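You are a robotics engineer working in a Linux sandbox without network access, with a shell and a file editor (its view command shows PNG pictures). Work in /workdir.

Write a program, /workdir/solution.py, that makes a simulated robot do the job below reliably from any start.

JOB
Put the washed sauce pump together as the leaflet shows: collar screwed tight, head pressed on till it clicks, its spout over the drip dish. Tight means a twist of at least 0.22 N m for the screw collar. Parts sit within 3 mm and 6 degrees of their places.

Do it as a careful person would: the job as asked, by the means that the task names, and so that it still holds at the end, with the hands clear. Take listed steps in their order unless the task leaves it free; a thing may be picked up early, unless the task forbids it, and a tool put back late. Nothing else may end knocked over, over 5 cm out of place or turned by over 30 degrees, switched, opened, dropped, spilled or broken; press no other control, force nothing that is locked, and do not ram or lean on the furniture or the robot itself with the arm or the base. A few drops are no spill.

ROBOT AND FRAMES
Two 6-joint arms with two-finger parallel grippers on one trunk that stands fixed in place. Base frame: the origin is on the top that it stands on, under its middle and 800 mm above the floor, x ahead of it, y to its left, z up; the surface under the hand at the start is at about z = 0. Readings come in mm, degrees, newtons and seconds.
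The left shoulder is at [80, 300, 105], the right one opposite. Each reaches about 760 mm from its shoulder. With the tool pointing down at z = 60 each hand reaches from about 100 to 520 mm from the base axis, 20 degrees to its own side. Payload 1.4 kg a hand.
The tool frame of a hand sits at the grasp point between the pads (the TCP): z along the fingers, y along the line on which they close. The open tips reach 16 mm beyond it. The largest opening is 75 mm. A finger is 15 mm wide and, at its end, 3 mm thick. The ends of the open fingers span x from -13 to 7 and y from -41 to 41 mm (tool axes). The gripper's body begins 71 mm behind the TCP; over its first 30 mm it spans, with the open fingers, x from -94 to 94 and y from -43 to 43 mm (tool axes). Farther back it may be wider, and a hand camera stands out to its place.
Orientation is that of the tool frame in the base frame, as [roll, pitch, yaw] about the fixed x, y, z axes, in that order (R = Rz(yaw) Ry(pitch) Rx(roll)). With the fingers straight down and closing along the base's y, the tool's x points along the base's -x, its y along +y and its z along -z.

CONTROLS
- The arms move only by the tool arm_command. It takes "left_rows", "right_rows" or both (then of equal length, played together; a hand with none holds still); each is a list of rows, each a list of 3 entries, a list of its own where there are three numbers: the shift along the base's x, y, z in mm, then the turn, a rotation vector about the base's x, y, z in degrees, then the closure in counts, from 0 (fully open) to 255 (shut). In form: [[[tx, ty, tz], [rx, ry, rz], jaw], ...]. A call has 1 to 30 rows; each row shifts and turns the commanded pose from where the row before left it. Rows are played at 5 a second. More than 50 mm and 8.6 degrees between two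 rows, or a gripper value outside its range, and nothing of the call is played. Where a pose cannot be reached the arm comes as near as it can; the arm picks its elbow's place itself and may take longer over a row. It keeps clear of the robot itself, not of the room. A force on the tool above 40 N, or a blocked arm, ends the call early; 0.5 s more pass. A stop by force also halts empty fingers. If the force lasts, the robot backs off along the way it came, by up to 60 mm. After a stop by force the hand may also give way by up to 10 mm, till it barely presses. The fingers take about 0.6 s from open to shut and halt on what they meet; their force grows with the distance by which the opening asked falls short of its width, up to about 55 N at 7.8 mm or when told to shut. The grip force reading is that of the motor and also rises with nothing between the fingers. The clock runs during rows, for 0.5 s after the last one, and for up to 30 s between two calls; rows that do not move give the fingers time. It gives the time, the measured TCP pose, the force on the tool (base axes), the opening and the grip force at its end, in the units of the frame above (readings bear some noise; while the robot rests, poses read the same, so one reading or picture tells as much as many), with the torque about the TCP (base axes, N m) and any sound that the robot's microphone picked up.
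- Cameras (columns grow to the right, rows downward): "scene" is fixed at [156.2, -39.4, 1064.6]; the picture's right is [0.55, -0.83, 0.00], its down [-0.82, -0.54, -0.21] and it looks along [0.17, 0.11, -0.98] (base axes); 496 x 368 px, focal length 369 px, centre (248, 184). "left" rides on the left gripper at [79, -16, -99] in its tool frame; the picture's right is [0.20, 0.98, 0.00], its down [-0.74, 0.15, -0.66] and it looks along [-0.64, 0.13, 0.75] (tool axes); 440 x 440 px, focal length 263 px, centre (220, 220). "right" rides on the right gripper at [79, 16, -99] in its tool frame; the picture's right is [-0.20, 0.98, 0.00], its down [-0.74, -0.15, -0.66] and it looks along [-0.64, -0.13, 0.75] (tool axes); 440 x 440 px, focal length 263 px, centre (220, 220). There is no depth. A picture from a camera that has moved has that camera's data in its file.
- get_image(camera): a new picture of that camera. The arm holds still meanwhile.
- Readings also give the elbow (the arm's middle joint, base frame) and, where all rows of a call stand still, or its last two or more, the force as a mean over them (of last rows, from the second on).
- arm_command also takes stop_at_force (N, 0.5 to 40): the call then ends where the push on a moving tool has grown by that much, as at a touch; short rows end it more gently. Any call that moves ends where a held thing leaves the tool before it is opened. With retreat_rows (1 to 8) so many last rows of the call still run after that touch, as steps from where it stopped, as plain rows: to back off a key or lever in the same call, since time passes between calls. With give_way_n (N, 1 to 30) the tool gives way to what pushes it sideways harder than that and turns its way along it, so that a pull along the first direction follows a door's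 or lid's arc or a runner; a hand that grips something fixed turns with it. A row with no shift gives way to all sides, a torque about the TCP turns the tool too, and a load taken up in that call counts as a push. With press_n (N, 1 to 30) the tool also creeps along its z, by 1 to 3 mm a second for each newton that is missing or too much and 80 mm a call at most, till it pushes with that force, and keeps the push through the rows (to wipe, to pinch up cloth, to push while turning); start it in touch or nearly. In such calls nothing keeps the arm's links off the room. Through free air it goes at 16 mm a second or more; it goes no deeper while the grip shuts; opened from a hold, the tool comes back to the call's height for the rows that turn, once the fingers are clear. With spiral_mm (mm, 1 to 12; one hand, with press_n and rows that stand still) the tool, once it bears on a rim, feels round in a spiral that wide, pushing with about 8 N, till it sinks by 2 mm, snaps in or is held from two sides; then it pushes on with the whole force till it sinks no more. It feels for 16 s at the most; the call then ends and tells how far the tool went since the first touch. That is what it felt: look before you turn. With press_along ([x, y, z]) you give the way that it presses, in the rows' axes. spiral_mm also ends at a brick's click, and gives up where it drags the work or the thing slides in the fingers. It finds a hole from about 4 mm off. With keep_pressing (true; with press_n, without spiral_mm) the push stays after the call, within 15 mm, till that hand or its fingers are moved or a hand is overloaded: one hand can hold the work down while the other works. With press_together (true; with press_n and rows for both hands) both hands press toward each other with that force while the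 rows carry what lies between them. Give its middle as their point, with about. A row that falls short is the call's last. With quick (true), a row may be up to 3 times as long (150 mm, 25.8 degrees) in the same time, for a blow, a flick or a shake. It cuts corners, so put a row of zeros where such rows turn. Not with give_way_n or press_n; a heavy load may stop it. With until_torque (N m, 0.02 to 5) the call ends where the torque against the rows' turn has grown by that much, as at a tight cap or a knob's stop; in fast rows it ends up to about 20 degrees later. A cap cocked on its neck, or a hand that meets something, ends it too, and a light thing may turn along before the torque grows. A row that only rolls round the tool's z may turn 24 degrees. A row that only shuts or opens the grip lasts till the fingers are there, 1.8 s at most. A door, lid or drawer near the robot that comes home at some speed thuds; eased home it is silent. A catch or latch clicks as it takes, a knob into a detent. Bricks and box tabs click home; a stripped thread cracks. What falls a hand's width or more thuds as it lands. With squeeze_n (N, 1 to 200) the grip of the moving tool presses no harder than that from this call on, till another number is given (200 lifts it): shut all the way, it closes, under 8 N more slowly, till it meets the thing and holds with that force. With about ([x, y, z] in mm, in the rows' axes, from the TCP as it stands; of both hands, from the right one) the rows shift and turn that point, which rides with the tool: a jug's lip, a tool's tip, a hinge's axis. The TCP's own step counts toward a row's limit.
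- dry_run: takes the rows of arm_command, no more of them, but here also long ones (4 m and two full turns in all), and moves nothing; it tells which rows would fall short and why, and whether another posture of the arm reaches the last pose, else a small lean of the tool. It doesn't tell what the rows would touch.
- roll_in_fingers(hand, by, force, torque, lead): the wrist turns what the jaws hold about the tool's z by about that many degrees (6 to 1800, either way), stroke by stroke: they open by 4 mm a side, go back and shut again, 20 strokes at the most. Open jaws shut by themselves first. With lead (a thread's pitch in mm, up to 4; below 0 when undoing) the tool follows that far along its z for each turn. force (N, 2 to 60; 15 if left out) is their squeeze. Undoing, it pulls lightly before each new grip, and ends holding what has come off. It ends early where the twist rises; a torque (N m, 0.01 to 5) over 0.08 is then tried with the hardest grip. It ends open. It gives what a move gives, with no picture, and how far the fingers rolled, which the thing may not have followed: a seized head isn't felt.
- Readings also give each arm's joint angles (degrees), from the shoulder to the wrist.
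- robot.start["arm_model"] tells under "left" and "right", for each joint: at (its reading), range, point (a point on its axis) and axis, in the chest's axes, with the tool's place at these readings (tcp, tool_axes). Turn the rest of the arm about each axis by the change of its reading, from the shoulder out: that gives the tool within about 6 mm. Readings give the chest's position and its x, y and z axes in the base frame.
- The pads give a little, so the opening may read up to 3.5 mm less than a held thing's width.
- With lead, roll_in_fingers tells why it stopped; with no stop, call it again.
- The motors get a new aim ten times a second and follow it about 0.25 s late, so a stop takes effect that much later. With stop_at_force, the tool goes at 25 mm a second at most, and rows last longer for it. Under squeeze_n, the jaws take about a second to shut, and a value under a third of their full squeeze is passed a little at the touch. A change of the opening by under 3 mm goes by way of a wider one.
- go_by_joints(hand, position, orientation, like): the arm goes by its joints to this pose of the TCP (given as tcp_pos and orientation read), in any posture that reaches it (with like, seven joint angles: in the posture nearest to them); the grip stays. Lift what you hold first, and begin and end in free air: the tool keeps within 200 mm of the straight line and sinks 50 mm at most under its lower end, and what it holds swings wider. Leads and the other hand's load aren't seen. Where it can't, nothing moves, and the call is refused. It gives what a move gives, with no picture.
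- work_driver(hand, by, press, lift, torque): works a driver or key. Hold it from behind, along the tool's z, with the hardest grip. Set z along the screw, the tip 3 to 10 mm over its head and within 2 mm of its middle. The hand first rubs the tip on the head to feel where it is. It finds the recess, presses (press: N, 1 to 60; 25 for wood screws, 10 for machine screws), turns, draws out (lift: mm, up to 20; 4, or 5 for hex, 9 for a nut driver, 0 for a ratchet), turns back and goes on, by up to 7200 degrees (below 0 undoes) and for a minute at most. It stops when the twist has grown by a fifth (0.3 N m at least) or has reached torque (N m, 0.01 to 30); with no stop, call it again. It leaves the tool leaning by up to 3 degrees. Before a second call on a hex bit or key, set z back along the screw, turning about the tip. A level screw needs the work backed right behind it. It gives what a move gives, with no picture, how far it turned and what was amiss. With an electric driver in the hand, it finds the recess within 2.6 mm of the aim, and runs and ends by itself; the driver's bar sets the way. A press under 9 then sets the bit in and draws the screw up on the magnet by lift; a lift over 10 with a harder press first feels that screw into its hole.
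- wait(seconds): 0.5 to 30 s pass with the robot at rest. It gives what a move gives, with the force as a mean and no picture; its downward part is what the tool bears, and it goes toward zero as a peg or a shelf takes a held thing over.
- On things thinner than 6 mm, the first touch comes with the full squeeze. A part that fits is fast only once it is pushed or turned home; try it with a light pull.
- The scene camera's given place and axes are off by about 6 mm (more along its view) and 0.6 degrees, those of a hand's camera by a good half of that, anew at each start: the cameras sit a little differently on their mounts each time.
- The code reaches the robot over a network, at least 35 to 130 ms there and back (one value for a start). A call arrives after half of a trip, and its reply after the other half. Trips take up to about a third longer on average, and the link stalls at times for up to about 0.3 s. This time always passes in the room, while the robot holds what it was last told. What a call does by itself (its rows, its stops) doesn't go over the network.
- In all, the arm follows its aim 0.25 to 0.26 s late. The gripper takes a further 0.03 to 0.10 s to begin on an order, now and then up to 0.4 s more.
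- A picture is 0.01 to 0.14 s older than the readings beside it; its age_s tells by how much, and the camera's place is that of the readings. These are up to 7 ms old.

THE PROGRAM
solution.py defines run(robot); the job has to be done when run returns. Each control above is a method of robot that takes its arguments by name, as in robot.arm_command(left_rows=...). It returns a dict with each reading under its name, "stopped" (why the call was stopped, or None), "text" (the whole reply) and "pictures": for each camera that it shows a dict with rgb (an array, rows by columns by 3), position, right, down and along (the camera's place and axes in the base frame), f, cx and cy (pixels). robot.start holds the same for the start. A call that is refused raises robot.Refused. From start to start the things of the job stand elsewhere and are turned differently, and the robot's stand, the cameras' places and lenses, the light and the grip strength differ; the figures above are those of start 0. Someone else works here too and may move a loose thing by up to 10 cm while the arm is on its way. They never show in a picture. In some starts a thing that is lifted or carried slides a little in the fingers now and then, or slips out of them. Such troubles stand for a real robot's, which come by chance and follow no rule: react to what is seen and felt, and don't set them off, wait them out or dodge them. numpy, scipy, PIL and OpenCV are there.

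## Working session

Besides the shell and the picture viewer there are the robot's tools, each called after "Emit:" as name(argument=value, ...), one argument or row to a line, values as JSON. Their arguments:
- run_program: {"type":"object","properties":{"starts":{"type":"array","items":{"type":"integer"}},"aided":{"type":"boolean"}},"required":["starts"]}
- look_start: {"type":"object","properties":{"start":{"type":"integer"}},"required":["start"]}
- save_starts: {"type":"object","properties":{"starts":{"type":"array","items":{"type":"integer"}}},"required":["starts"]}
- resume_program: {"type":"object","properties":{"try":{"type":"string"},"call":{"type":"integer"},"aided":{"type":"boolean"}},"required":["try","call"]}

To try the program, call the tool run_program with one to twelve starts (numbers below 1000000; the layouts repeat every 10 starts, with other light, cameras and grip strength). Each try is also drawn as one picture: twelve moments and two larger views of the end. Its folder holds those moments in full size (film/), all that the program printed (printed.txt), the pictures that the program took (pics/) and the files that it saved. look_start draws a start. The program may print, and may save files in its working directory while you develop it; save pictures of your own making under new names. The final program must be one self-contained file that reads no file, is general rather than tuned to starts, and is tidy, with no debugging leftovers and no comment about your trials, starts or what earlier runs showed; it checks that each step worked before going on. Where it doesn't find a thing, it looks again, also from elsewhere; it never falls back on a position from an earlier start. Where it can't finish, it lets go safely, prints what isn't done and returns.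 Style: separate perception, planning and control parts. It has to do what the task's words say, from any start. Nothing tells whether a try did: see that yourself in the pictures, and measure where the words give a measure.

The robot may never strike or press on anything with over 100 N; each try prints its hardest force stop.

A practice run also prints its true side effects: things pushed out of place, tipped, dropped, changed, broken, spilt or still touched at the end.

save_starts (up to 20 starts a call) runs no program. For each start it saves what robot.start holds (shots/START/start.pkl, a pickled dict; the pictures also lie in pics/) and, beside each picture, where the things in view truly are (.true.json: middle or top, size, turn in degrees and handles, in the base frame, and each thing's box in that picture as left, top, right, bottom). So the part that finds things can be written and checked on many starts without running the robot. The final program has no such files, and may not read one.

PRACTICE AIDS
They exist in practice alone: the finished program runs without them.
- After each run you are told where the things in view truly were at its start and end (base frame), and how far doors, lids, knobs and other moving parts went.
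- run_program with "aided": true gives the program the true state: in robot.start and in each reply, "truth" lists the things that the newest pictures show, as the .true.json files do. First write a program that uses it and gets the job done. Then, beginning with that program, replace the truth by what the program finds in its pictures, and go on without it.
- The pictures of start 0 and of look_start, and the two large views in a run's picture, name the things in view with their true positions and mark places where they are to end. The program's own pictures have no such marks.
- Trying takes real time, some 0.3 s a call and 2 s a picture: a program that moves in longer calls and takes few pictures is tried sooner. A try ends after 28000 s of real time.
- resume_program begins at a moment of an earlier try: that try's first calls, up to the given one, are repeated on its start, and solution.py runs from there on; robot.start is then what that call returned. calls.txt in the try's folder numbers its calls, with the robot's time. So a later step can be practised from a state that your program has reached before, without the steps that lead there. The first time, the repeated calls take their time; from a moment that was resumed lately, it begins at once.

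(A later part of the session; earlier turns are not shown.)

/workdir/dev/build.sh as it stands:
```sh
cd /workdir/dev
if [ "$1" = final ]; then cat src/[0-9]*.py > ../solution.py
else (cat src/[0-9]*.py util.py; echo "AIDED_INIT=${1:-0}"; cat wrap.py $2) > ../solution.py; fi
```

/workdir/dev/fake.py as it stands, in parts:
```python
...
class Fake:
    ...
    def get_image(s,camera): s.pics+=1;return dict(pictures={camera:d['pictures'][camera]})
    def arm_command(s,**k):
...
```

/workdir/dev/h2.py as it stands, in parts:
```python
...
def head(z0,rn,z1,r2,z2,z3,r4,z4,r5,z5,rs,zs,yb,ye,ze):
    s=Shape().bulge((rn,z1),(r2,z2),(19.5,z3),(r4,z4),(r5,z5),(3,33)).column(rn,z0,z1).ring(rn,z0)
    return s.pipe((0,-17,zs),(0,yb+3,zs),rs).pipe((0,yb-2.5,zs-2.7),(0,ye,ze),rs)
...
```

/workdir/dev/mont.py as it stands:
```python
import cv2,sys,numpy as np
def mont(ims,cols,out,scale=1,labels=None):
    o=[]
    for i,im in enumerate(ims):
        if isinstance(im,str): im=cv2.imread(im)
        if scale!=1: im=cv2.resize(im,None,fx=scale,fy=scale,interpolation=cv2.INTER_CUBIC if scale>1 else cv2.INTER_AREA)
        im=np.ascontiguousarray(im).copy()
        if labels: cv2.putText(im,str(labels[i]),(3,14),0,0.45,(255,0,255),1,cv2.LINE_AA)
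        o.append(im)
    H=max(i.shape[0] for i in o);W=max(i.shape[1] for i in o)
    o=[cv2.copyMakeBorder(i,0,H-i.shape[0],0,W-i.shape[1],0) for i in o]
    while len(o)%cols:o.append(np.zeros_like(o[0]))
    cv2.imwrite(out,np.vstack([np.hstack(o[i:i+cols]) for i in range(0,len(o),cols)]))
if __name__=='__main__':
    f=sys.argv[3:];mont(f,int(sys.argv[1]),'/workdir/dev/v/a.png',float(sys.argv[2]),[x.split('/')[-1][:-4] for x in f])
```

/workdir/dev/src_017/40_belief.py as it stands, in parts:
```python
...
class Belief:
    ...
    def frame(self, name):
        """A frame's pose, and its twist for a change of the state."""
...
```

```bash
cd /workdir; for s in 60 61 62 63 64 65 66 67 68 69; do echo "$s: $(cat runs/017_start$s/printed.txt | head -3)"; done; ls runs/017_start60 runs/017_start60/film; tail -32 runs/017_start60/calls.txt | cut -c1-260; ls runs/017_start60/pics | tail -24 | tr '\n' ' '
```

```text
60: 
61: 
62: 
63: 
64: 
65: 
66: 
67: 
68: 
69: 
runs/017_start60:
calls.txt
film
film.png
pics
printed.txt
solution.py

runs/017_start60/film:
00_0s.png
01_16s.png
02_43s.png
03_88s.png
04_146s.png
05_166s.png
06_211s.png
07_268s.png
08_340s.png
09_473s.png
10_590s.png
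11_714s.png
290 641.2 s arm_command
291 643.8 s arm_command
292 645.9 s arm_command
293 649.3 s arm_command
294 652.9 s arm_command
295 656.6 s arm_command
296 656.7 s get_image
297 660.2 s arm_command
298 660.3 s get_image
299 663.0 s arm_command
300 664.9 s arm_command
301 667.7 s arm_command
302 667.9 s get_image
303 672.5 s arm_command
304 675.7 s arm_command
305 675.8 s get_image
306 676.0 s get_image
307 679.0 s arm_command
308 679.1 s get_image
309 679.3 s get_image
310 682.3 s arm_command
311 685.1 s arm_command
312 687.9 s arm_command
313 689.8 s arm_command
314 691.6 s arm_command
315 694.6 s arm_command
316 697.5 s arm_command
317 700.6 s arm_command
318 702.9 s arm_command
319 706.3 s arm_command
320 711.1 s arm_command
321 714.2 s arm_command
300_right.json 300_right.png 306_right.json 306_right.png 313_right.json 313_right.png 319_right.json 319_right.png 326_right.json 326_right.png 337_left.json 337_left.png 339_left.json 339_left.png 343_left.json 343_left.png 346_left.json 346_left.png 347_right.json 347_right.png 349_left.json 349_left.png 350_right.json 350_right.png 
```

View /workdir/runs/017_start60/film.png

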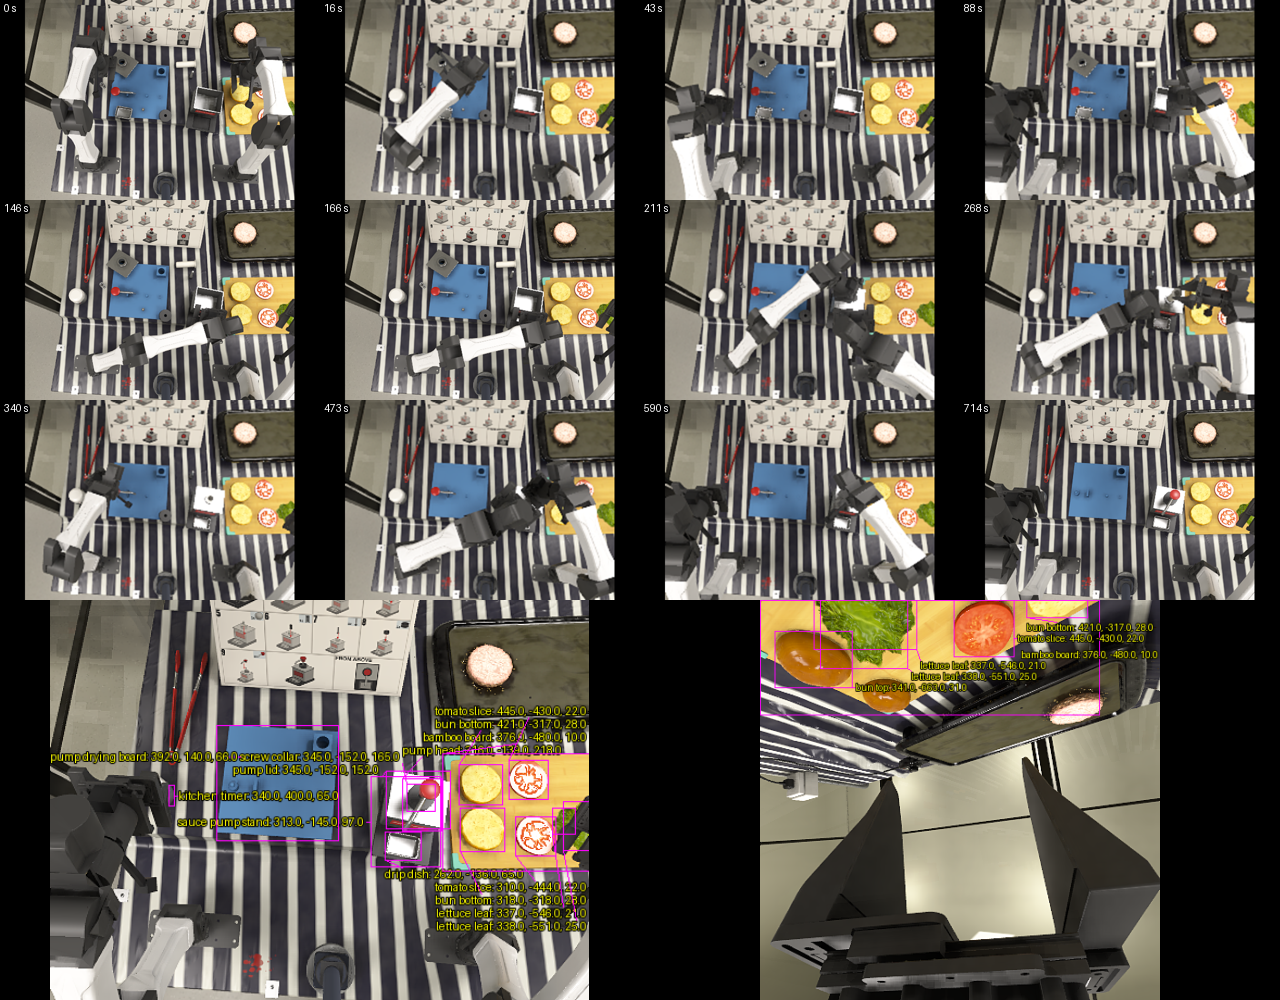

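```bash
cd /workdir && cat > solution.py <<'E'
def run(robot):
    r = robot.start
    print({k: v for k, v in r.items() if k in ("t", "stopped", "heard") or "finger" in k or "wrist" in k})
    for camera in ("left", "right"):
        o = robot.get_image(camera=camera)
        print([(x["name"], x["centre"], x.get("yaw"), x.get("tilt")) for x in o.get("truth", []) if "head" in x["name"] or "stand" in x["name"]])
E
```

```text
(no output)
```

Emit:
resume_program(
  try="017_start60",
  call=317,
  aided=true,
)

```text
start 60: the program ran to its end; ended at 701 s after 2 calls; force stops 0; side effects: kp head is still touched; picture: runs/018_start60/film.png
truly, at the start (base frame, mm): sauce pump stand middle [314.0, -145.0, 97.0], turned -97.0 degrees; pump lid middle [509.0, 227.0, 68.0], turned 60.0 degrees; pump barrel middle [524.0, -59.0, 63.0], turned -173.0 degrees; return spring middle [398.0, 302.0, 68.0], turned -128.0 degrees; piston middle [470.0, -85.0, 86.0], turned -155.0 degrees; drip dish middle [284.0, 197.0, 64.0], turned 83.0 degrees; screw collar middle [283.0, 19.0, 63.0], turned 178.0 degrees; pump head middle [370.0, 205.0, 80.0], turned 0.0 degrees; bun bottom middle [421.0, -317.0, 28.0]; dial middle [340.0, 400.0, 96.0], turned to 0.0 degrees (shut 0.0, open 355.0); bun bottom middle [318.0, -318.0, 28.0]; kitchen timer middle [340.0, 400.0, 65.0], turned -65.0 degrees; pump drying board middle [392.0, 140.0, 66.0], turned -90.0 degrees; tomato slice middle [445.0, -430.0, 22.0]; tongs middle [557.0, 389.0, 63.0], turned -2.0 degrees; tomato slice middle [310.0, -444.0, 22.0]
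truly, at the end (base frame, mm): sauce pump stand middle [313.0, -145.0, 97.0], turned -98.0 degrees; pump lid middle [345.0, -152.0, 152.0], turned -98.0 degrees; piston middle [346.0, -153.0, 181.0], turned 168.0 degrees; drip dish middle [262.0, -136.0, 65.0], turned 82.0 degrees; screw collar middle [345.0, -152.0, 165.0], turned -169.0 degrees; pump head middle [314.0, -151.0, 219.0], turned -97.0 degrees; bun bottom middle [318.0, -318.0, 28.0]; bun bottom middle [421.0, -317.0, 28.0]; tomato slice middle [310.0, -444.0, 22.0]; pump drying board middle [392.0, 140.0, 66.0], turned -90.0 degrees; tomato slice middle [445.0, -430.0, 22.0]; bamboo board middle [376.0, -480.0, 10.0], turned -85.0 degrees; lettuce leaf middle [337.0, -546.0, 21.0], its own corners [[312.0, -495.0, 19.0], [286.0, -579.0, 21.0], [377.0, -574.0, 27.0], [376.0, -499.0, 23.0]], 100% lying open; lettuce leaf middle [338.0, -551.0, 25.0], its own corners [[297.0, -515.0, 23.0], [289.0, -568.0, 23.0], [372.0, -599.0, 38.0], [371.0, -513.0, 26.0]], 100% lying open; part-fried beef patty middle [697.0, -328.0, 68.0]; sauce pump leaflet middle [710.0, 85.0, 181.0], turned -90.0 degrees
truly, parts that move: dial turns from 0 (shut) to 355 (open) degrees: 0 at the start, 0 to 0 on the way, 0 at the end
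{'stopped': 'stopped in row 10 (left hand): the arm was blocked; the commanded pose is now the measured one', 't': 700.6, 'left_wrist_force': [0.8, -1.3, 1.0], 'left_wrist_torque': [-0.1, -0.07, 0.02], 'left_finger_gap': 37.6, 'left_finger_force': 55.2, 'right_wrist_force': [0.4, 0.1, -0.6], 'right_wrist_torque': [0.05, 0.03, -0.01], 'right_finger_gap': 75.1, 'right_finger_force': 0.1, 'heard': 'snap'}
[('sauce pump stand', [313.0, -145.0, 97.0], -98.0, 2), ('pump head', [314.0, -151.0, 219.0], -97.0, 5)]
[('sauce pump stand', [313.0, -145.0, 97.0], -98.0, 2), ('pump head', [314.0, -151.0, 219.0], -97.0, 5)]
```

```bash
cd /workdir/dev && sh build.sh final; ls ../runs | tail -2; cat ../runs/018*/printed.txt; ls ../runs/018*/pics | tail -8
```

```text
017_start69
018_start60
{'stopped': 'stopped in row 10 (left hand): the arm was blocked; the commanded pose is now the measured one', 't': 700.6, 'left_wrist_force': [0.8, -1.3, 1.0], 'left_wrist_torque': [-0.1, -0.07, 0.02], 'left_finger_gap': 37.6, 'left_finger_force': 55.2, 'right_wrist_force': [0.4, 0.1, -0.6], 'right_wrist_torque': [0.05, 0.03, -0.01], 'right_finger_gap': 75.1, 'right_finger_force': 0.1, 'heard': 'snap'}
[('sauce pump stand', [313.0, -145.0, 97.0], -98.0, 2), ('pump head', [314.0, -151.0, 219.0], -97.0, 5)]
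[('sauce pump stand', [313.0, -145.0, 97.0], -98.0, 2), ('pump head', [314.0, -151.0, 219.0], -97.0, 5)]
363_left.json
363_left.png
364_right.json
364_right.png
```

```bash
cd /workdir && cat > solution.py <<'E'
def run(robot):
    r = robot.start
    print({k: v for k, v in r.items() if k in ("t", "stopped", "heard") or k.startswith("left")})
    for camera in ("left", "right"):
        o = robot.get_image(camera=camera)
    print([(x["name"], x["centre"], x.get("yaw"), x.get("tilt")) for x in o.get("truth", []) if "head" in x["name"] or "stand" in x["name"]])
E
```

```text
(no output)
```

Emit:
resume_program(
  try="017_start60",
  call=318,
  aided=true,
)

```text
start 60: the program ran to its end; ended at 703 s after 2 calls; force stops 0; side effects: none; picture: runs/019_start60/film.png
truly, at the start (base frame, mm): sauce pump stand middle [314.0, -145.0, 97.0], turned -97.0 degrees; pump lid middle [509.0, 227.0, 68.0], turned 60.0 degrees; pump barrel middle [524.0, -59.0, 63.0], turned -173.0 degrees; return spring middle [398.0, 302.0, 68.0], turned -128.0 degrees; piston middle [470.0, -85.0, 86.0], turned -155.0 degrees; drip dish middle [284.0, 197.0, 64.0], turned 83.0 degrees; screw collar middle [283.0, 19.0, 63.0], turned 178.0 degrees; pump head middle [370.0, 205.0, 80.0], turned 0.0 degrees; bun bottom middle [421.0, -317.0, 28.0]; dial middle [340.0, 400.0, 96.0], turned to 0.0 degrees (shut 0.0, open 355.0); bun bottom middle [318.0, -318.0, 28.0]; kitchen timer middle [340.0, 400.0, 65.0], turned -65.0 degrees; pump drying board middle [392.0, 140.0, 66.0], turned -90.0 degrees; tomato slice middle [445.0, -430.0, 22.0]; tongs middle [557.0, 389.0, 63.0], turned -2.0 degrees; tomato slice middle [310.0, -444.0, 22.0]
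truly, at the end (base frame, mm): sauce pump stand middle [313.0, -145.0, 97.0], turned -98.0 degrees; pump lid middle [345.0, -152.0, 152.0], turned -98.0 degrees; piston middle [346.0, -153.0, 179.0], turned 168.0 degrees; drip dish middle [262.0, -136.0, 65.0], turned 82.0 degrees; screw collar middle [345.0, -152.0, 165.0], turned -169.0 degrees; pump head middle [313.0, -151.0, 217.0], turned -97.0 degrees; bun bottom middle [318.0, -318.0, 28.0]; bun bottom middle [421.0, -317.0, 28.0]; tomato slice middle [310.0, -444.0, 22.0]; pump drying board middle [392.0, 140.0, 66.0], turned -90.0 degrees; tomato slice middle [445.0, -430.0, 22.0]; bamboo board middle [376.0, -480.0, 10.0], turned -85.0 degrees; lettuce leaf middle [337.0, -546.0, 21.0], its own corners [[312.0, -495.0, 19.0], [286.0, -579.0, 21.0], [377.0, -574.0, 27.0], [376.0, -499.0, 23.0]], 100% lying open; lettuce leaf middle [338.0, -551.0, 25.0], its own corners [[297.0, -515.0, 23.0], [289.0, -568.0, 23.0], [372.0, -599.0, 38.0], [371.0, -513.0, 26.0]], 100% lying open; part-fried beef patty middle [697.0, -328.0, 68.0]; sauce pump leaflet middle [710.0, 85.0, 181.0], turned -90.0 degrees
truly, parts that move: dial turns from 0 (shut) to 355 (open) degrees: 0 at the start, 0 to 0 on the way, 0 at the end
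{'stopped': None, 't': 702.9, 'left_tcp_pos': [338.0, -153.8, 228.0], 'left_orientation': [-177.2, 48.8, 134.4], 'left_wrist_force': [-0.7, 1.5, -0.9], 'left_mean force': [-0.57, 0.71, -0.7], 'left_wrist_torque': [-0.02, 0.0, 0.01], 'left_finger_gap': 61.9, 'left_finger_force': 0.1, 'left_joint angles': [60.3, 27.7, 0.0, 57.4, 46.6, 98.3, 9.7], 'left_elbow': [131.3, 176.0, 340.5], "left joints allow a turn about the tool's z of": [130.0, -110.0]}
[('sauce pump stand', [313.0, -145.0, 97.0], -98.0, 2), ('pump head', [313.0, -151.0, 217.0], -97.0, 6)]
```

```bash
cd /workdir/dev && sh build.sh final; python3 - <<'E'
import cv2,glob
from mont import mont
f=['/workdir/runs/017_start60/pics/349_left.png','/workdir/runs/018_start60/pics/363_left.png',sorted(glob.glob('/workdir/runs/019_start60/pics/*left.png'))[-1],'/workdir/runs/017_start60/pics/350_right.png','/workdir/runs/018_start60/pics/364_right.png',sorted(glob.glob('/workdir/runs/019_start60/pics/*right.png'))[-1]]
mont([cv2.imread(x) for x in f],3,'/workdir/dev/v/a.png',1,[x[14:17]+x[-14:] for x in f])
E
```

```text
(no output)
```

View /workdir/dev/v/a.png

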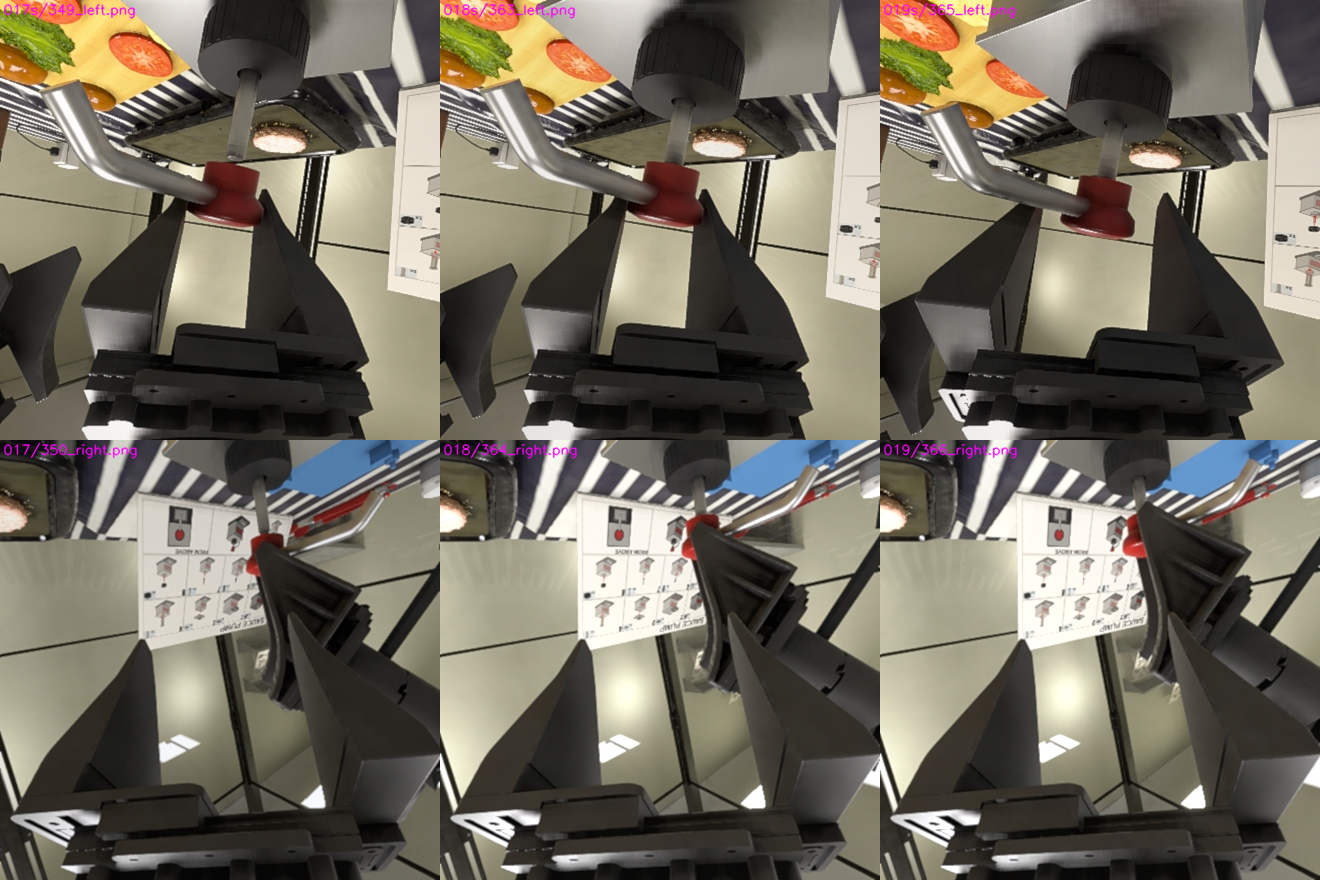

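```bash
cd /workdir && cp runs/019_start60/solution.py solution.py
```

```text
(no output)
```

Emit:
resume_program(
  try="017_start60",
  call=319,
  aided=true,
)

```text
start 60: the program ran to its end; ended at 707 s after 2 calls; force stops 0; side effects: kp head is still touched; picture: runs/020_start60/film.png
truly, at the start (base frame, mm): sauce pump stand middle [314.0, -145.0, 97.0], turned -97.0 degrees; pump lid middle [509.0, 227.0, 68.0], turned 60.0 degrees; pump barrel middle [524.0, -59.0, 63.0], turned -173.0 degrees; return spring middle [398.0, 302.0, 68.0], turned -128.0 degrees; piston middle [470.0, -85.0, 86.0], turned -155.0 degrees; drip dish middle [284.0, 197.0, 64.0], turned 83.0 degrees; screw collar middle [283.0, 19.0, 63.0], turned 178.0 degrees; pump head middle [370.0, 205.0, 80.0], turned 0.0 degrees; bun bottom middle [421.0, -317.0, 28.0]; dial middle [340.0, 400.0, 96.0], turned to 0.0 degrees (shut 0.0, open 355.0); bun bottom middle [318.0, -318.0, 28.0]; kitchen timer middle [340.0, 400.0, 65.0], turned -65.0 degrees; pump drying board middle [392.0, 140.0, 66.0], turned -90.0 degrees; tomato slice middle [445.0, -430.0, 22.0]; tongs middle [557.0, 389.0, 63.0], turned -2.0 degrees; tomato slice middle [310.0, -444.0, 22.0]
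truly, at the end (base frame, mm): sauce pump stand middle [313.0, -145.0, 97.0], turned -98.0 degrees; pump lid middle [345.0, -152.0, 152.0], turned -98.0 degrees; piston middle [344.0, -153.0, 179.0], turned 157.0 degrees; drip dish middle [262.0, -136.0, 65.0], turned 82.0 degrees; screw collar middle [345.0, -152.0, 165.0], turned -169.0 degrees; pump head middle [310.0, -145.0, 216.0], turned -107.0 degrees; bun bottom middle [318.0, -318.0, 28.0]; bun bottom middle [421.0, -317.0, 28.0]; pump drying board middle [392.0, 140.0, 66.0], turned -90.0 degrees; tomato slice middle [310.0, -444.0, 22.0]; tomato slice middle [445.0, -430.0, 22.0]; bamboo board middle [376.0, -480.0, 10.0], turned -85.0 degrees; lettuce leaf middle [337.0, -546.0, 21.0], its own corners [[312.0, -495.0, 19.0], [286.0, -579.0, 21.0], [377.0, -574.0, 27.0], [376.0, -499.0, 23.0]], 100% lying open; lettuce leaf middle [338.0, -551.0, 25.0], its own corners [[297.0, -515.0, 23.0], [289.0, -568.0, 23.0], [372.0, -599.0, 38.0], [371.0, -513.0, 26.0]], 100% lying open; sauce pump leaflet middle [710.0, 85.0, 181.0], turned -90.0 degrees
truly, parts that move: dial turns from 0 (shut) to 355 (open) degrees: 0 at the start, 0 to 0 on the way, 0 at the end
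{'stopped': None, 't': 706.3, 'left_tcp_pos': [318.7, -130.1, 240.4], 'left_orientation': [-177.8, 46.0, 134.1], 'left_wrist_force': [3.1, -5.8, 4.6], 'left_wrist_torque': [0.07, -0.02, 0.01], 'left_finger_gap': 62.0, 'left_finger_force': 0.0, 'left_joint angles': [60.9, 23.8, 0.0, 58.4, 52.4, 98.6, 10.5], 'left_elbow': [122.6, 188.3, 348.9], "left joints allow a turn about the tool's z of": [130.0, -110.0]}
[('sauce pump stand', [313.0, -145.0, 97.0], -98.0, 2), ('pump head', [310.0, -145.0, 216.0], -107.0, 5)]
```

```bash
cd /workdir/dev && sh build.sh final; python3 - <<'E'
import cv2,glob
from mont import mont
f=[sorted(glob.glob('/workdir/runs/020_start60/pics/*%s.png'%h))[-1] for h in ('left','right')]
mont([cv2.imread(x) for x in f],2,'/workdir/dev/v/a.png',1,[x[14:17]+x[-14:] for x in f])
E
```

```text
(no output)
```

View /workdir/dev/v/a.png

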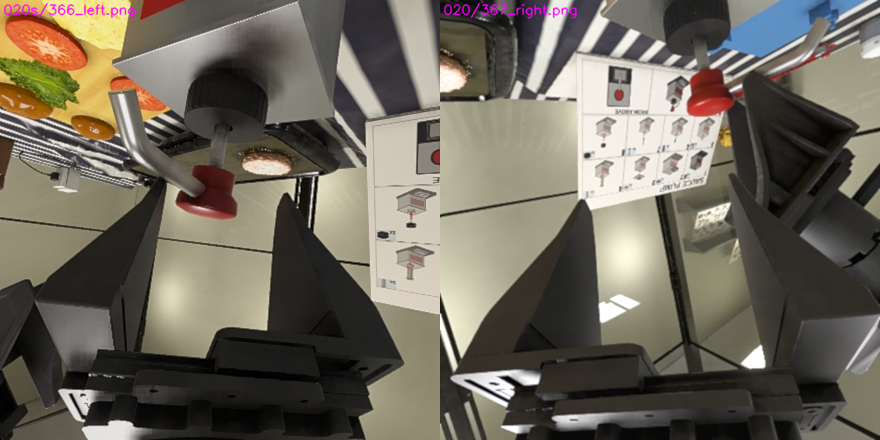

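```bash
cd /workdir && cat > solution.py <<'E'
def run(robot):
    def show(tag, r):
        print(tag, r["t"], r["left_tcp_pos"], r["left_orientation"], r["left_wrist_force"], r["left_finger_gap"], r["stopped"])
    show("start", robot.start)
    print(robot.start["text"][:900])
    z = [0, 0, 0]
    show("wait", robot.wait(seconds=1))
    show("still", robot.arm_command(left_rows=[[z, z, 255]] * 3))
    show("open", robot.arm_command(left_rows=[[z, z, j] for j in (131, 117, 103, 86, 46, 46)]))
    show("still", robot.arm_command(left_rows=[[z, z, 46]] * 3))
    show("up20", robot.arm_command(left_rows=[[[0, 0, 5], z, 46]] * 4 + [[z, z, 46]] * 2))
    show("up20", robot.arm_command(left_rows=[[[0, 0, 5], z, 46]] * 4 + [[z, z, 46]] * 2))
E
```

```text
(no output)
```

Emit:
resume_program(
  try="017_start60",
  call=317,
)

```text
start 60: the program ran to its end; ended at 711 s after 6 calls; force stops 0; side effects: none; picture: runs/021_start60/film.png
truly, at the start (base frame, mm): sauce pump stand middle [314.0, -145.0, 97.0], turned -97.0 degrees; pump lid middle [509.0, 227.0, 68.0], turned 60.0 degrees; pump barrel middle [524.0, -59.0, 63.0], turned -173.0 degrees; return spring middle [398.0, 302.0, 68.0], turned -128.0 degrees; piston middle [470.0, -85.0, 86.0], turned -155.0 degrees; drip dish middle [284.0, 197.0, 64.0], turned 83.0 degrees; screw collar middle [283.0, 19.0, 63.0], turned 178.0 degrees; pump head middle [370.0, 205.0, 80.0], turned 0.0 degrees; bun bottom middle [421.0, -317.0, 28.0]; dial middle [340.0, 400.0, 96.0], turned to 0.0 degrees (shut 0.0, open 355.0); bun bottom middle [318.0, -318.0, 28.0]; kitchen timer middle [340.0, 400.0, 65.0], turned -65.0 degrees; pump drying board middle [392.0, 140.0, 66.0], turned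 -90.0 degrees; tomato slice middle [445.0, -430.0, 22.0]; tongs middle [557.0, 389.0, 63.0], turned -2.0 degrees; tomato slice middle [310.0, -444.0, 22.0]
truly, at the end (base frame, mm): sauce pump stand middle [313.0, -145.0, 97.0], turned -98.0 degrees; pump lid middle [345.0, -152.0, 152.0], turned -98.0 degrees; piston middle [346.0, -153.0, 179.0], turned 167.0 degrees; drip dish middle [262.0, -136.0, 65.0], turned 82.0 degrees; screw collar middle [345.0, -152.0, 165.0], turned -169.0 degrees; pump head middle [313.0, -151.0, 217.0], turned -97.0 degrees; bun bottom middle [318.0, -318.0, 28.0]; bun bottom middle [421.0, -317.0, 28.0]; tomato slice middle [310.0, -444.0, 22.0]; tomato slice middle [445.0, -430.0, 22.0]; pump drying board middle [392.0, 140.0, 66.0], turned -90.0 degrees; bamboo board middle [376.0, -480.0, 10.0], turned -85.0 degrees; lettuce leaf middle [337.0, -546.0, 21.0], its own corners [[312.0, -495.0, 19.0], [286.0, -579.0, 21.0], [377.0, -574.0, 27.0], [376.0, -499.0, 23.0]], 100% lying open; lettuce leaf middle [338.0, -551.0, 25.0], its own corners [[297.0, -515.0, 23.0], [289.0, -568.0, 23.0], [372.0, -599.0, 38.0], [371.0, -513.0, 26.0]], 100% lying open; part-fried beef patty middle [697.0, -328.0, 68.0]; sauce pump leaflet middle [710.0, 85.0, 181.0], turned -90.0 degrees
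truly, parts that move: dial turns from 0 (shut) to 355 (open) degrees: 0 at the start, 0 to 0 on the way, 0 at the end
start 700.6 [341.7, -159.0, 236.9] [-176.3, 51.1, 135.3] [0.8, -1.3, 1.0] 37.6 stopped in row 10 (left hand): the arm was blocked; the commanded pose is now the measured one
t: 700.6
left_tcp_pos: [341.7, -159.0, 236.9]
left_orientation: [-176.3, 51.1, 135.3]
left_wrist_force: [0.8, -1.3, 1.0]
left_mean force: [-0.77, -0.45, 11.31]
left_wrist_torque: [-0.1, -0.07, 0.02]
left_finger_gap: 37.6
left_finger_force: 55.2
left_joint angles: [60.2, 27.6, 0.0, 56.9, 44.9, 98.4, 9.8]
left_elbow: [131.3, 176.0, 340.5]
right_tcp_pos: [298.7, -263.8, 301.2]
right_orientation: [176.2, 58.8, -138.1]
right_wrist_force: [0.4, 0.1, -0.6]
right_mean force: [-0.08, -0.54, 0.75]
right_wrist_torque: [0.05, 0.03, -0.01]
right_finger_gap: 75.1
right_finger_force: 0.1
right_joint angles: [-18.1, -24.1, 0.0, 94.4, 74.2, 39.4, -45.0]
right_elbow: [-22.7, -272.0, 345.3]
left joints allow a turn about the tool's z of: [130.0, -110.0]
chest position: [-0.1, -0.0, 104.9]
chest axes: [[1.0, 0.0, 0.0], [0.0, 1.0, 0.0], [0.0, 0.0, 1.0]]
heard: snap
stops so far: 1
stopped in row 10 (left han
wait 702.3 [341.2, -158.2, 235.9] [-176.4, 50.8, 135.1] [0.7, -1.2, -0.2] 37.6 None
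still 703.5 [341.2, -158.2, 235.7] [-176.4, 50.7, 135.1] [0.4, -1.1, 0.9] 37.6 None
open 705.9 [338.3, -153.6, 230.2] [-177.0, 49.0, 134.6] [2.2, -4.1, 3.4] 61.8 None
still 707.1 [338.3, -153.6, 229.8] [-177.0, 49.0, 134.5] [-1.1, -0.2, 0.8] 61.8 None
up20 709.0 [338.0, -153.2, 249.1] [-177.0, 49.0, 134.5] [-0.9, 2.4, -1.9] 61.8 None
up20 710.8 [337.8, -153.2, 269.8] [-177.0, 49.0, 134.5] [-0.8, 3.6, -2.6] 61.8 None
```

```bash
cd /workdir/dev && sh build.sh final
```

```text
(no output)
```

```bash
cd /workdir/dev && cat > ends.py <<'E'
"""ends.py: reads 'start stand(x y z yaw) lid piston dish collar head' lines and prints offsets in the stand's frame."""
import sys,numpy as np
for l in sys.stdin:
    v=[float(x) for x in l.split()];s,(st,lid,dish,col,head)=v[0],np.reshape(v[1:],(5,4));a=np.radians(st[3]);R=np.array([[np.cos(a),-np.sin(a),0],[np.sin(a),np.cos(a),0],[0,0,1]])
    f=lambda p,q,o:np.round((p[:3]-q[:3])@R-o,1)
    print(int(s),'lid',f(lid,st,(0,32,56)),'dish',f(dish,st,(0,-52.4,-32)),'collar',f(col,lid,(0,0,12)),'head',f(head,lid,(0,-33.5,65)),'turn',(head[3]-st[3]+180)%360-180)
E
python3 ends.py <<'E'
61 232 -110 96 23 220 -83 153 22 252 -157 62 22 220 -84 165 81 234 -119 215 23
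62 340 -125 98 -128 365 -148 153 -128 300 -92 68 -128 365 -149 165 136 338 -132 219 -129
63 355 -119 98 -25 368 -90 154 155 334 -164 66 -25 368 -90 166 22 353 -120 219 -26
64 313 -106 98 174 311 -139 153 173 318 -55 67 174 311 -139 166 85 318 -107 219 171
65 325 -212 96 -27 340 -187 153 152 302 -256 62 -27 340 -188 166 171 324 -223 214 -26
66 252 -130 98 -90 283 -130 154 -91 200 -129 66 91 283 -130 166 -121 249 -129 219 -92
67 340 -168 98 -142 358 -196 153 -143 308 -127 68 -142 358 -196 165 158 337 -172 219 -143
68 255 -137 98 -88 287 -137 154 -89 202 -140 66 -88 287 -137 166 -43 254 -136 218 -91
69 232 -123 98 -94 263 -125 154 -95 180 -118 66 87 263 -125 166 -66 230 -123 218 -96
E
for r in 013_start43 016_start53 013_start45 013_start41; do grep "truth \(dish\|stand\|head\|lid\)" ../runs/$r/trace.txt | tail -4 | cut -c10-150; done; cat ../runs/017_start63/calls.txt | wc -l; ls ../runs/017_start63/pics/*.png | sed 's/.*\///;s/.png//;s/_\(.\).*/\1/' | tr '\n' ' '
```

```text
61 lid [-0.5 -2.5  1. ] dish [ 0.   1.3 -2. ] collar [-0.4 -0.9  0. ] head [-1.2 -5.1 -3. ] turn 0.0
62 lid [ 2.7  1.9 -1. ] dish [-1.4  0.6  2. ] collar [0.8 0.6 0. ] head [4.  2.4 1. ] turn -1.0
63 lid [-0.5 -0.2  0. ] dish [-0.   2.7  0. ] collar [0. 0. 0.] head [-0.9 -0.   0. ] turn -1.0
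64 lid [-1.5  1.  -1. ] dish [0.4 1.2 1. ] collar [0. 0. 1.] head [-3.6  0.9  1. ] turn -3.0
65 lid [ 2.  -2.9  1. ] dish [-0.5  2.8 -2. ] collar [ 0.5 -0.9  1. ] head [ 2.1 -5.8 -4. ] turn 1.0
66 lid [ 0. -1.  0.] dish [-1.   0.4  0. ] collar [0. 0. 0.] head [-1.  -0.5  0. ] turn -2.0
67 lid [ 3.1  1.1 -1. ] dish [-0.   0.4  2. ] collar [0. 0. 0.] head [1.8 1.7 1. ] turn -1.0
68 lid [ 1.1 -0.   0. ] dish [ 1.1 -0.7  0. ] collar [0. 0. 0.] head [-2.2  0.6 -1. ] turn -3.0
69 lid [-0.2 -0.9  0. ] dish [-1.4  0.2  0. ] collar [0. 0. 0.] head [ 0.3  0.4 -1. ] turn -2.0
  truth stand [355.0, -119.0, 98.0] -25.0 0 belief off (-1.2 -1.9 1.0) rel (353.7 -120.6 49.0)(0.2 0.1)-26
  truth lid [368.0, -90.0, 154.0] 155.0 0 belief off (-0.5 -2.4 0.3) rel (0.0 31.7 90.7)(-0.1 -0.0)-0
  truth dish [334.0, -165.0, 66.0] -24.0 0 belief off (-1.4 -2.7 -0.6) rel (1.2 -51.6 6.6)(-0.3 0.0)1
  truth head [354.0, -121.0, 218.0] -25.0 2 belief off (-1.5 -2.8 0.1) rel (-0.7 30.7 152.6)(0.0 0.7)0
  truth stand [355.0, -119.0, 98.0] -25.0 0 belief off (-2.6 -2.4 0.8) rel (352.3 -121.1 48.8)(0.3 0.2)-25
  truth lid [368.0, -91.0, 154.0] 155.0 0 belief off (-1.4 -1.4 -0.4) rel (0.2 32.4 90.2)(-0.3 -0.2)0
  truth dish [335.0, -165.0, 66.0] -24.0 0 belief off (-3.2 -2.0 -1.3) rel (1.2 -50.2 6.1)(-0.2 -0.3)0
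  truth head [355.0, -121.0, 218.0] -24.0 2 belief off (-1.7 -1.6 -0.8) rel (0.3 33.4 152.1)(0.4 0.4)1
  truth stand [324.0, -208.0, 97.0] -28.0 1 belief off (0.2 -1.9 1.5) rel (324.6 -209.0 48.5)(1.0 -0.5)-29
  truth lid [338.0, -181.0, 153.0] 151.0 1 belief off (2.3 -1.4 1.2) rel (0.7 32.9 90.6)(-0.3 0.0)-0
  truth dish [300.0, -253.0, 64.0] -29.0 1 belief off (-0.0 -1.8 -0.4) rel (0.7 -51.7 6.1)(0.1 0.2)-0
  truth head [322.0, -213.0, 217.0] -28.0 2 belief off (1.8 -0.1 0.1) rel (0.4 33.1 152.7)(0.9 1.2)1
  truth stand [233.0, -108.0, 96.0] 24.0 2 belief off (-5.1 0.2 2.3) rel (227.5 -105.8 48.4)(2.2 0.4)25
  truth lid [221.0, -82.0, 153.0] 23.0 2 belief off (-6.6 0.7 1.8) rel (-0.4 31.8 90.9)(-0.2 -0.1)-0
  truth dish [254.0, -155.0, 62.0] 24.0 2 belief off (-3.9 0.6 0.7) rel (0.1 -53.1 6.4)(-0.5 0.0)-180
  truth head [233.0, -117.0, 216.0] 22.0 1 belief off (-3.6 0.1 1.4) rel (0.6 28.6 151.9)(-1.7 -1.4)-2
433
000l 000r 000s 005s 008l 010l 013l 015l 018l 021l 023l 026l 028l 031l 033l 037r 040r 042r 045r 047r 050r 052r 056l 059l 065l 069l 076l 080r 083r 088r 092r 093l 095r 096l 102r 103l 106r 107l 111l 113l 118l 121l 122r 125l 126r 134l 135r 138l 139r 143r 145r 150r 154r 155l 157r 158l 164r 165l 168r 169l 173r 175r 180r 184r 185l 187r 188l 192r 193l 199r 201r 205r 209r 210l 212r 213l 218r 219l 225l 227l 232l 235l 236r 238l 239r 244l 245r 249l 250r 253r 255r 260r 263r 264l 266r 267l 272r 273l 277r 278l 281r 286r 293r 299r 306r 312r 319r 325r 331r 338r 344r 357r 359r 365r 369r 370l 372r 373l 380r 381l 383r 384l 393r 394l 396r 397l 404r 405l 407r 408l 416r 417l 419r 420l 427r 428l 430r 431l 438r 439l 442r 443l 450r 451l 453r 454l 461r 462l 464r 465l 474r 475l 478r 479l 
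```

View /workdir/runs/017_start63/film.png

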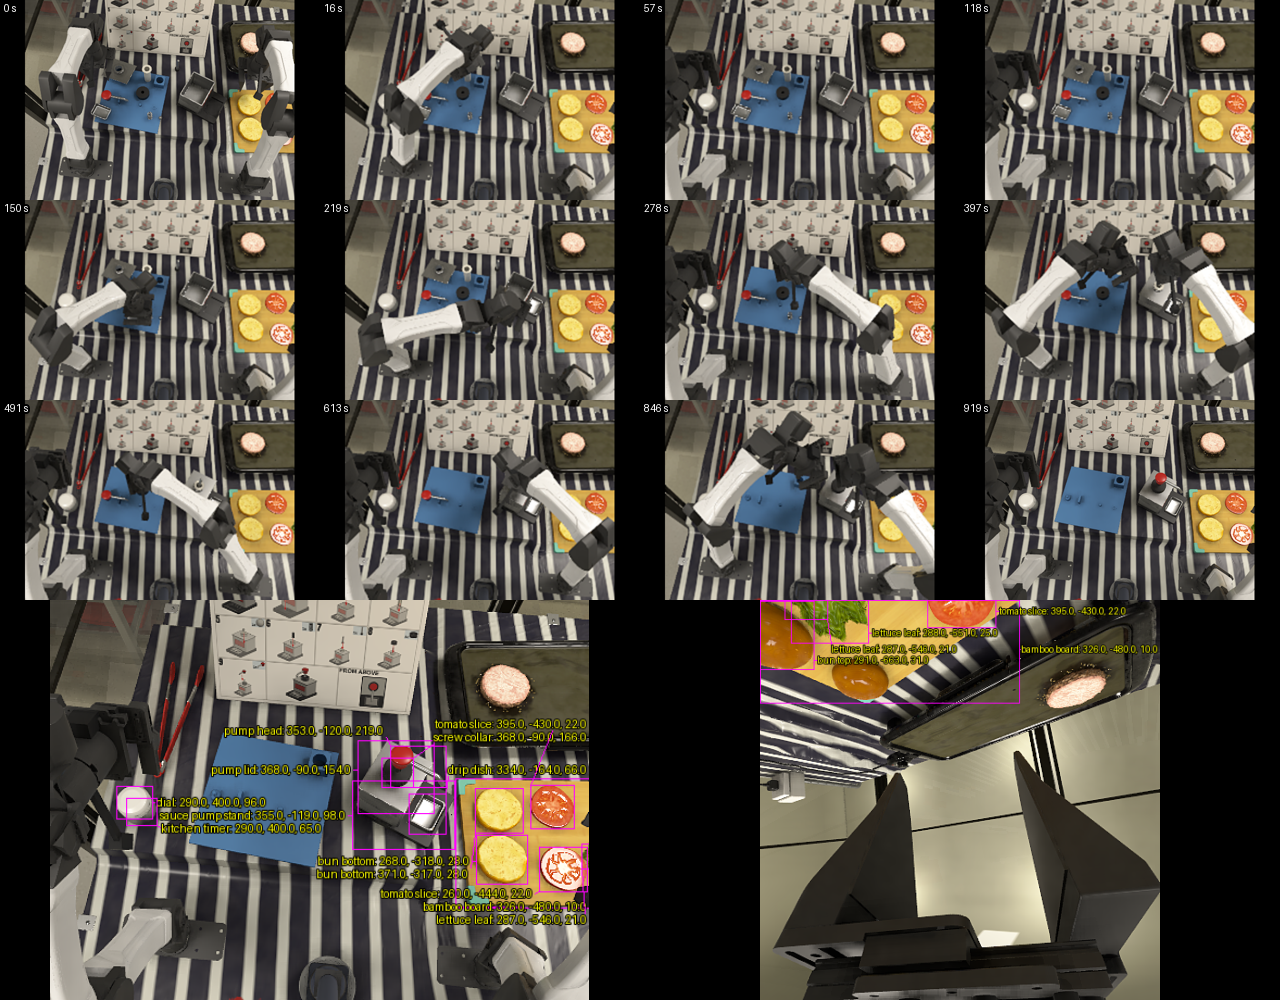

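```bash
cd /workdir/dev && cat > pv.py <<'E'
"""pv.py RUN cols scale x0,y0,x1,y1 n...: crops of a plain run's pictures."""
import cv2,glob,sys
from mont import mont
run,cols,k,box=sys.argv[1],int(sys.argv[2]),float(sys.argv[3]),eval(sys.argv[4]);I=[];L=[]
for n in sys.argv[5:]:
    f=glob.glob(f'/workdir/runs/{run}/pics/{int(n):03d}_*.png')[0];im=cv2.imread(f)[box[1]:box[3],box[0]:box[2]]
    I.append(cv2.resize(im,None,fx=k,fy=k,interpolation=cv2.INTER_CUBIC));L.append(f.split('/')[-1][:5])
mont(I,cols,'/workdir/dev/v/a.png',1,L)
E
python3 pv.py 017_start63 6 1.3 140,20,320,250 372 383 396 407 453 464 373 384 397 408 454 465; for s in 60 61 62 64 65 66 67 68 69; do echo $s $(ls ../runs/017_start$s/pics/*.png | sed 's/.*\///;s/.png//;s/_\(.\).*/\1/' | tail -22| tr '\n' ' '); done
```

```text
60 254r 255l 258r 259l 262r 268r 274r 281r 287r 294r 300r 306r 313r 319r 326r 337l 339l 343l 346l 347r 349l 350r
61 322r 328r 334r 341r 347r 353r 360r 370r 373r 377r 380r 381l 383r 384l 392r 393l 395r 396l 404r 405l 408r 409l
62 302l 306r 311r 317r 324r 330r 337r 343r 350r 356r 362r 373r 375r 379r 383r 384l 386r 387l 395r 396l 399r 400l
64 298r 305r 311r 317r 324r 330r 337r 343r 350r 356r 372r 384l 386l 390l 393l 394r 396l 397r 405l 406r 409l 410r
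65 329r 336r 342r 348r 355r 361r 367r 374r 380r 386r 397r 399r 404r 408r 409l 411r 412l 420r 421l 424r 425l 430r
66 299r 304r 311r 317r 323r 330r 336r 343r 349r 355r 362r 370r 372r 379r 382r 383l 385r 386l 393r 394l 398r 399l
67 314r 319r 325r 332r 338r 345r 351r 357r 364r 370r 376r 386r 388r 393r 397r 398l 400r 401l 410r 411l 414r 415l
68 287r 293r 300r 306r 313r 319r 325r 338r 340r 345r 348r 349l 351r 352l 359r 360l 362r 363l 372r 373l 376r 377l
69 308r 315r 321r 327r 334r 340r 346r 353r 359r 366r 372r 382r 385r 391r 394r 395l 397r 398l 409r 410l 413r 414l
```

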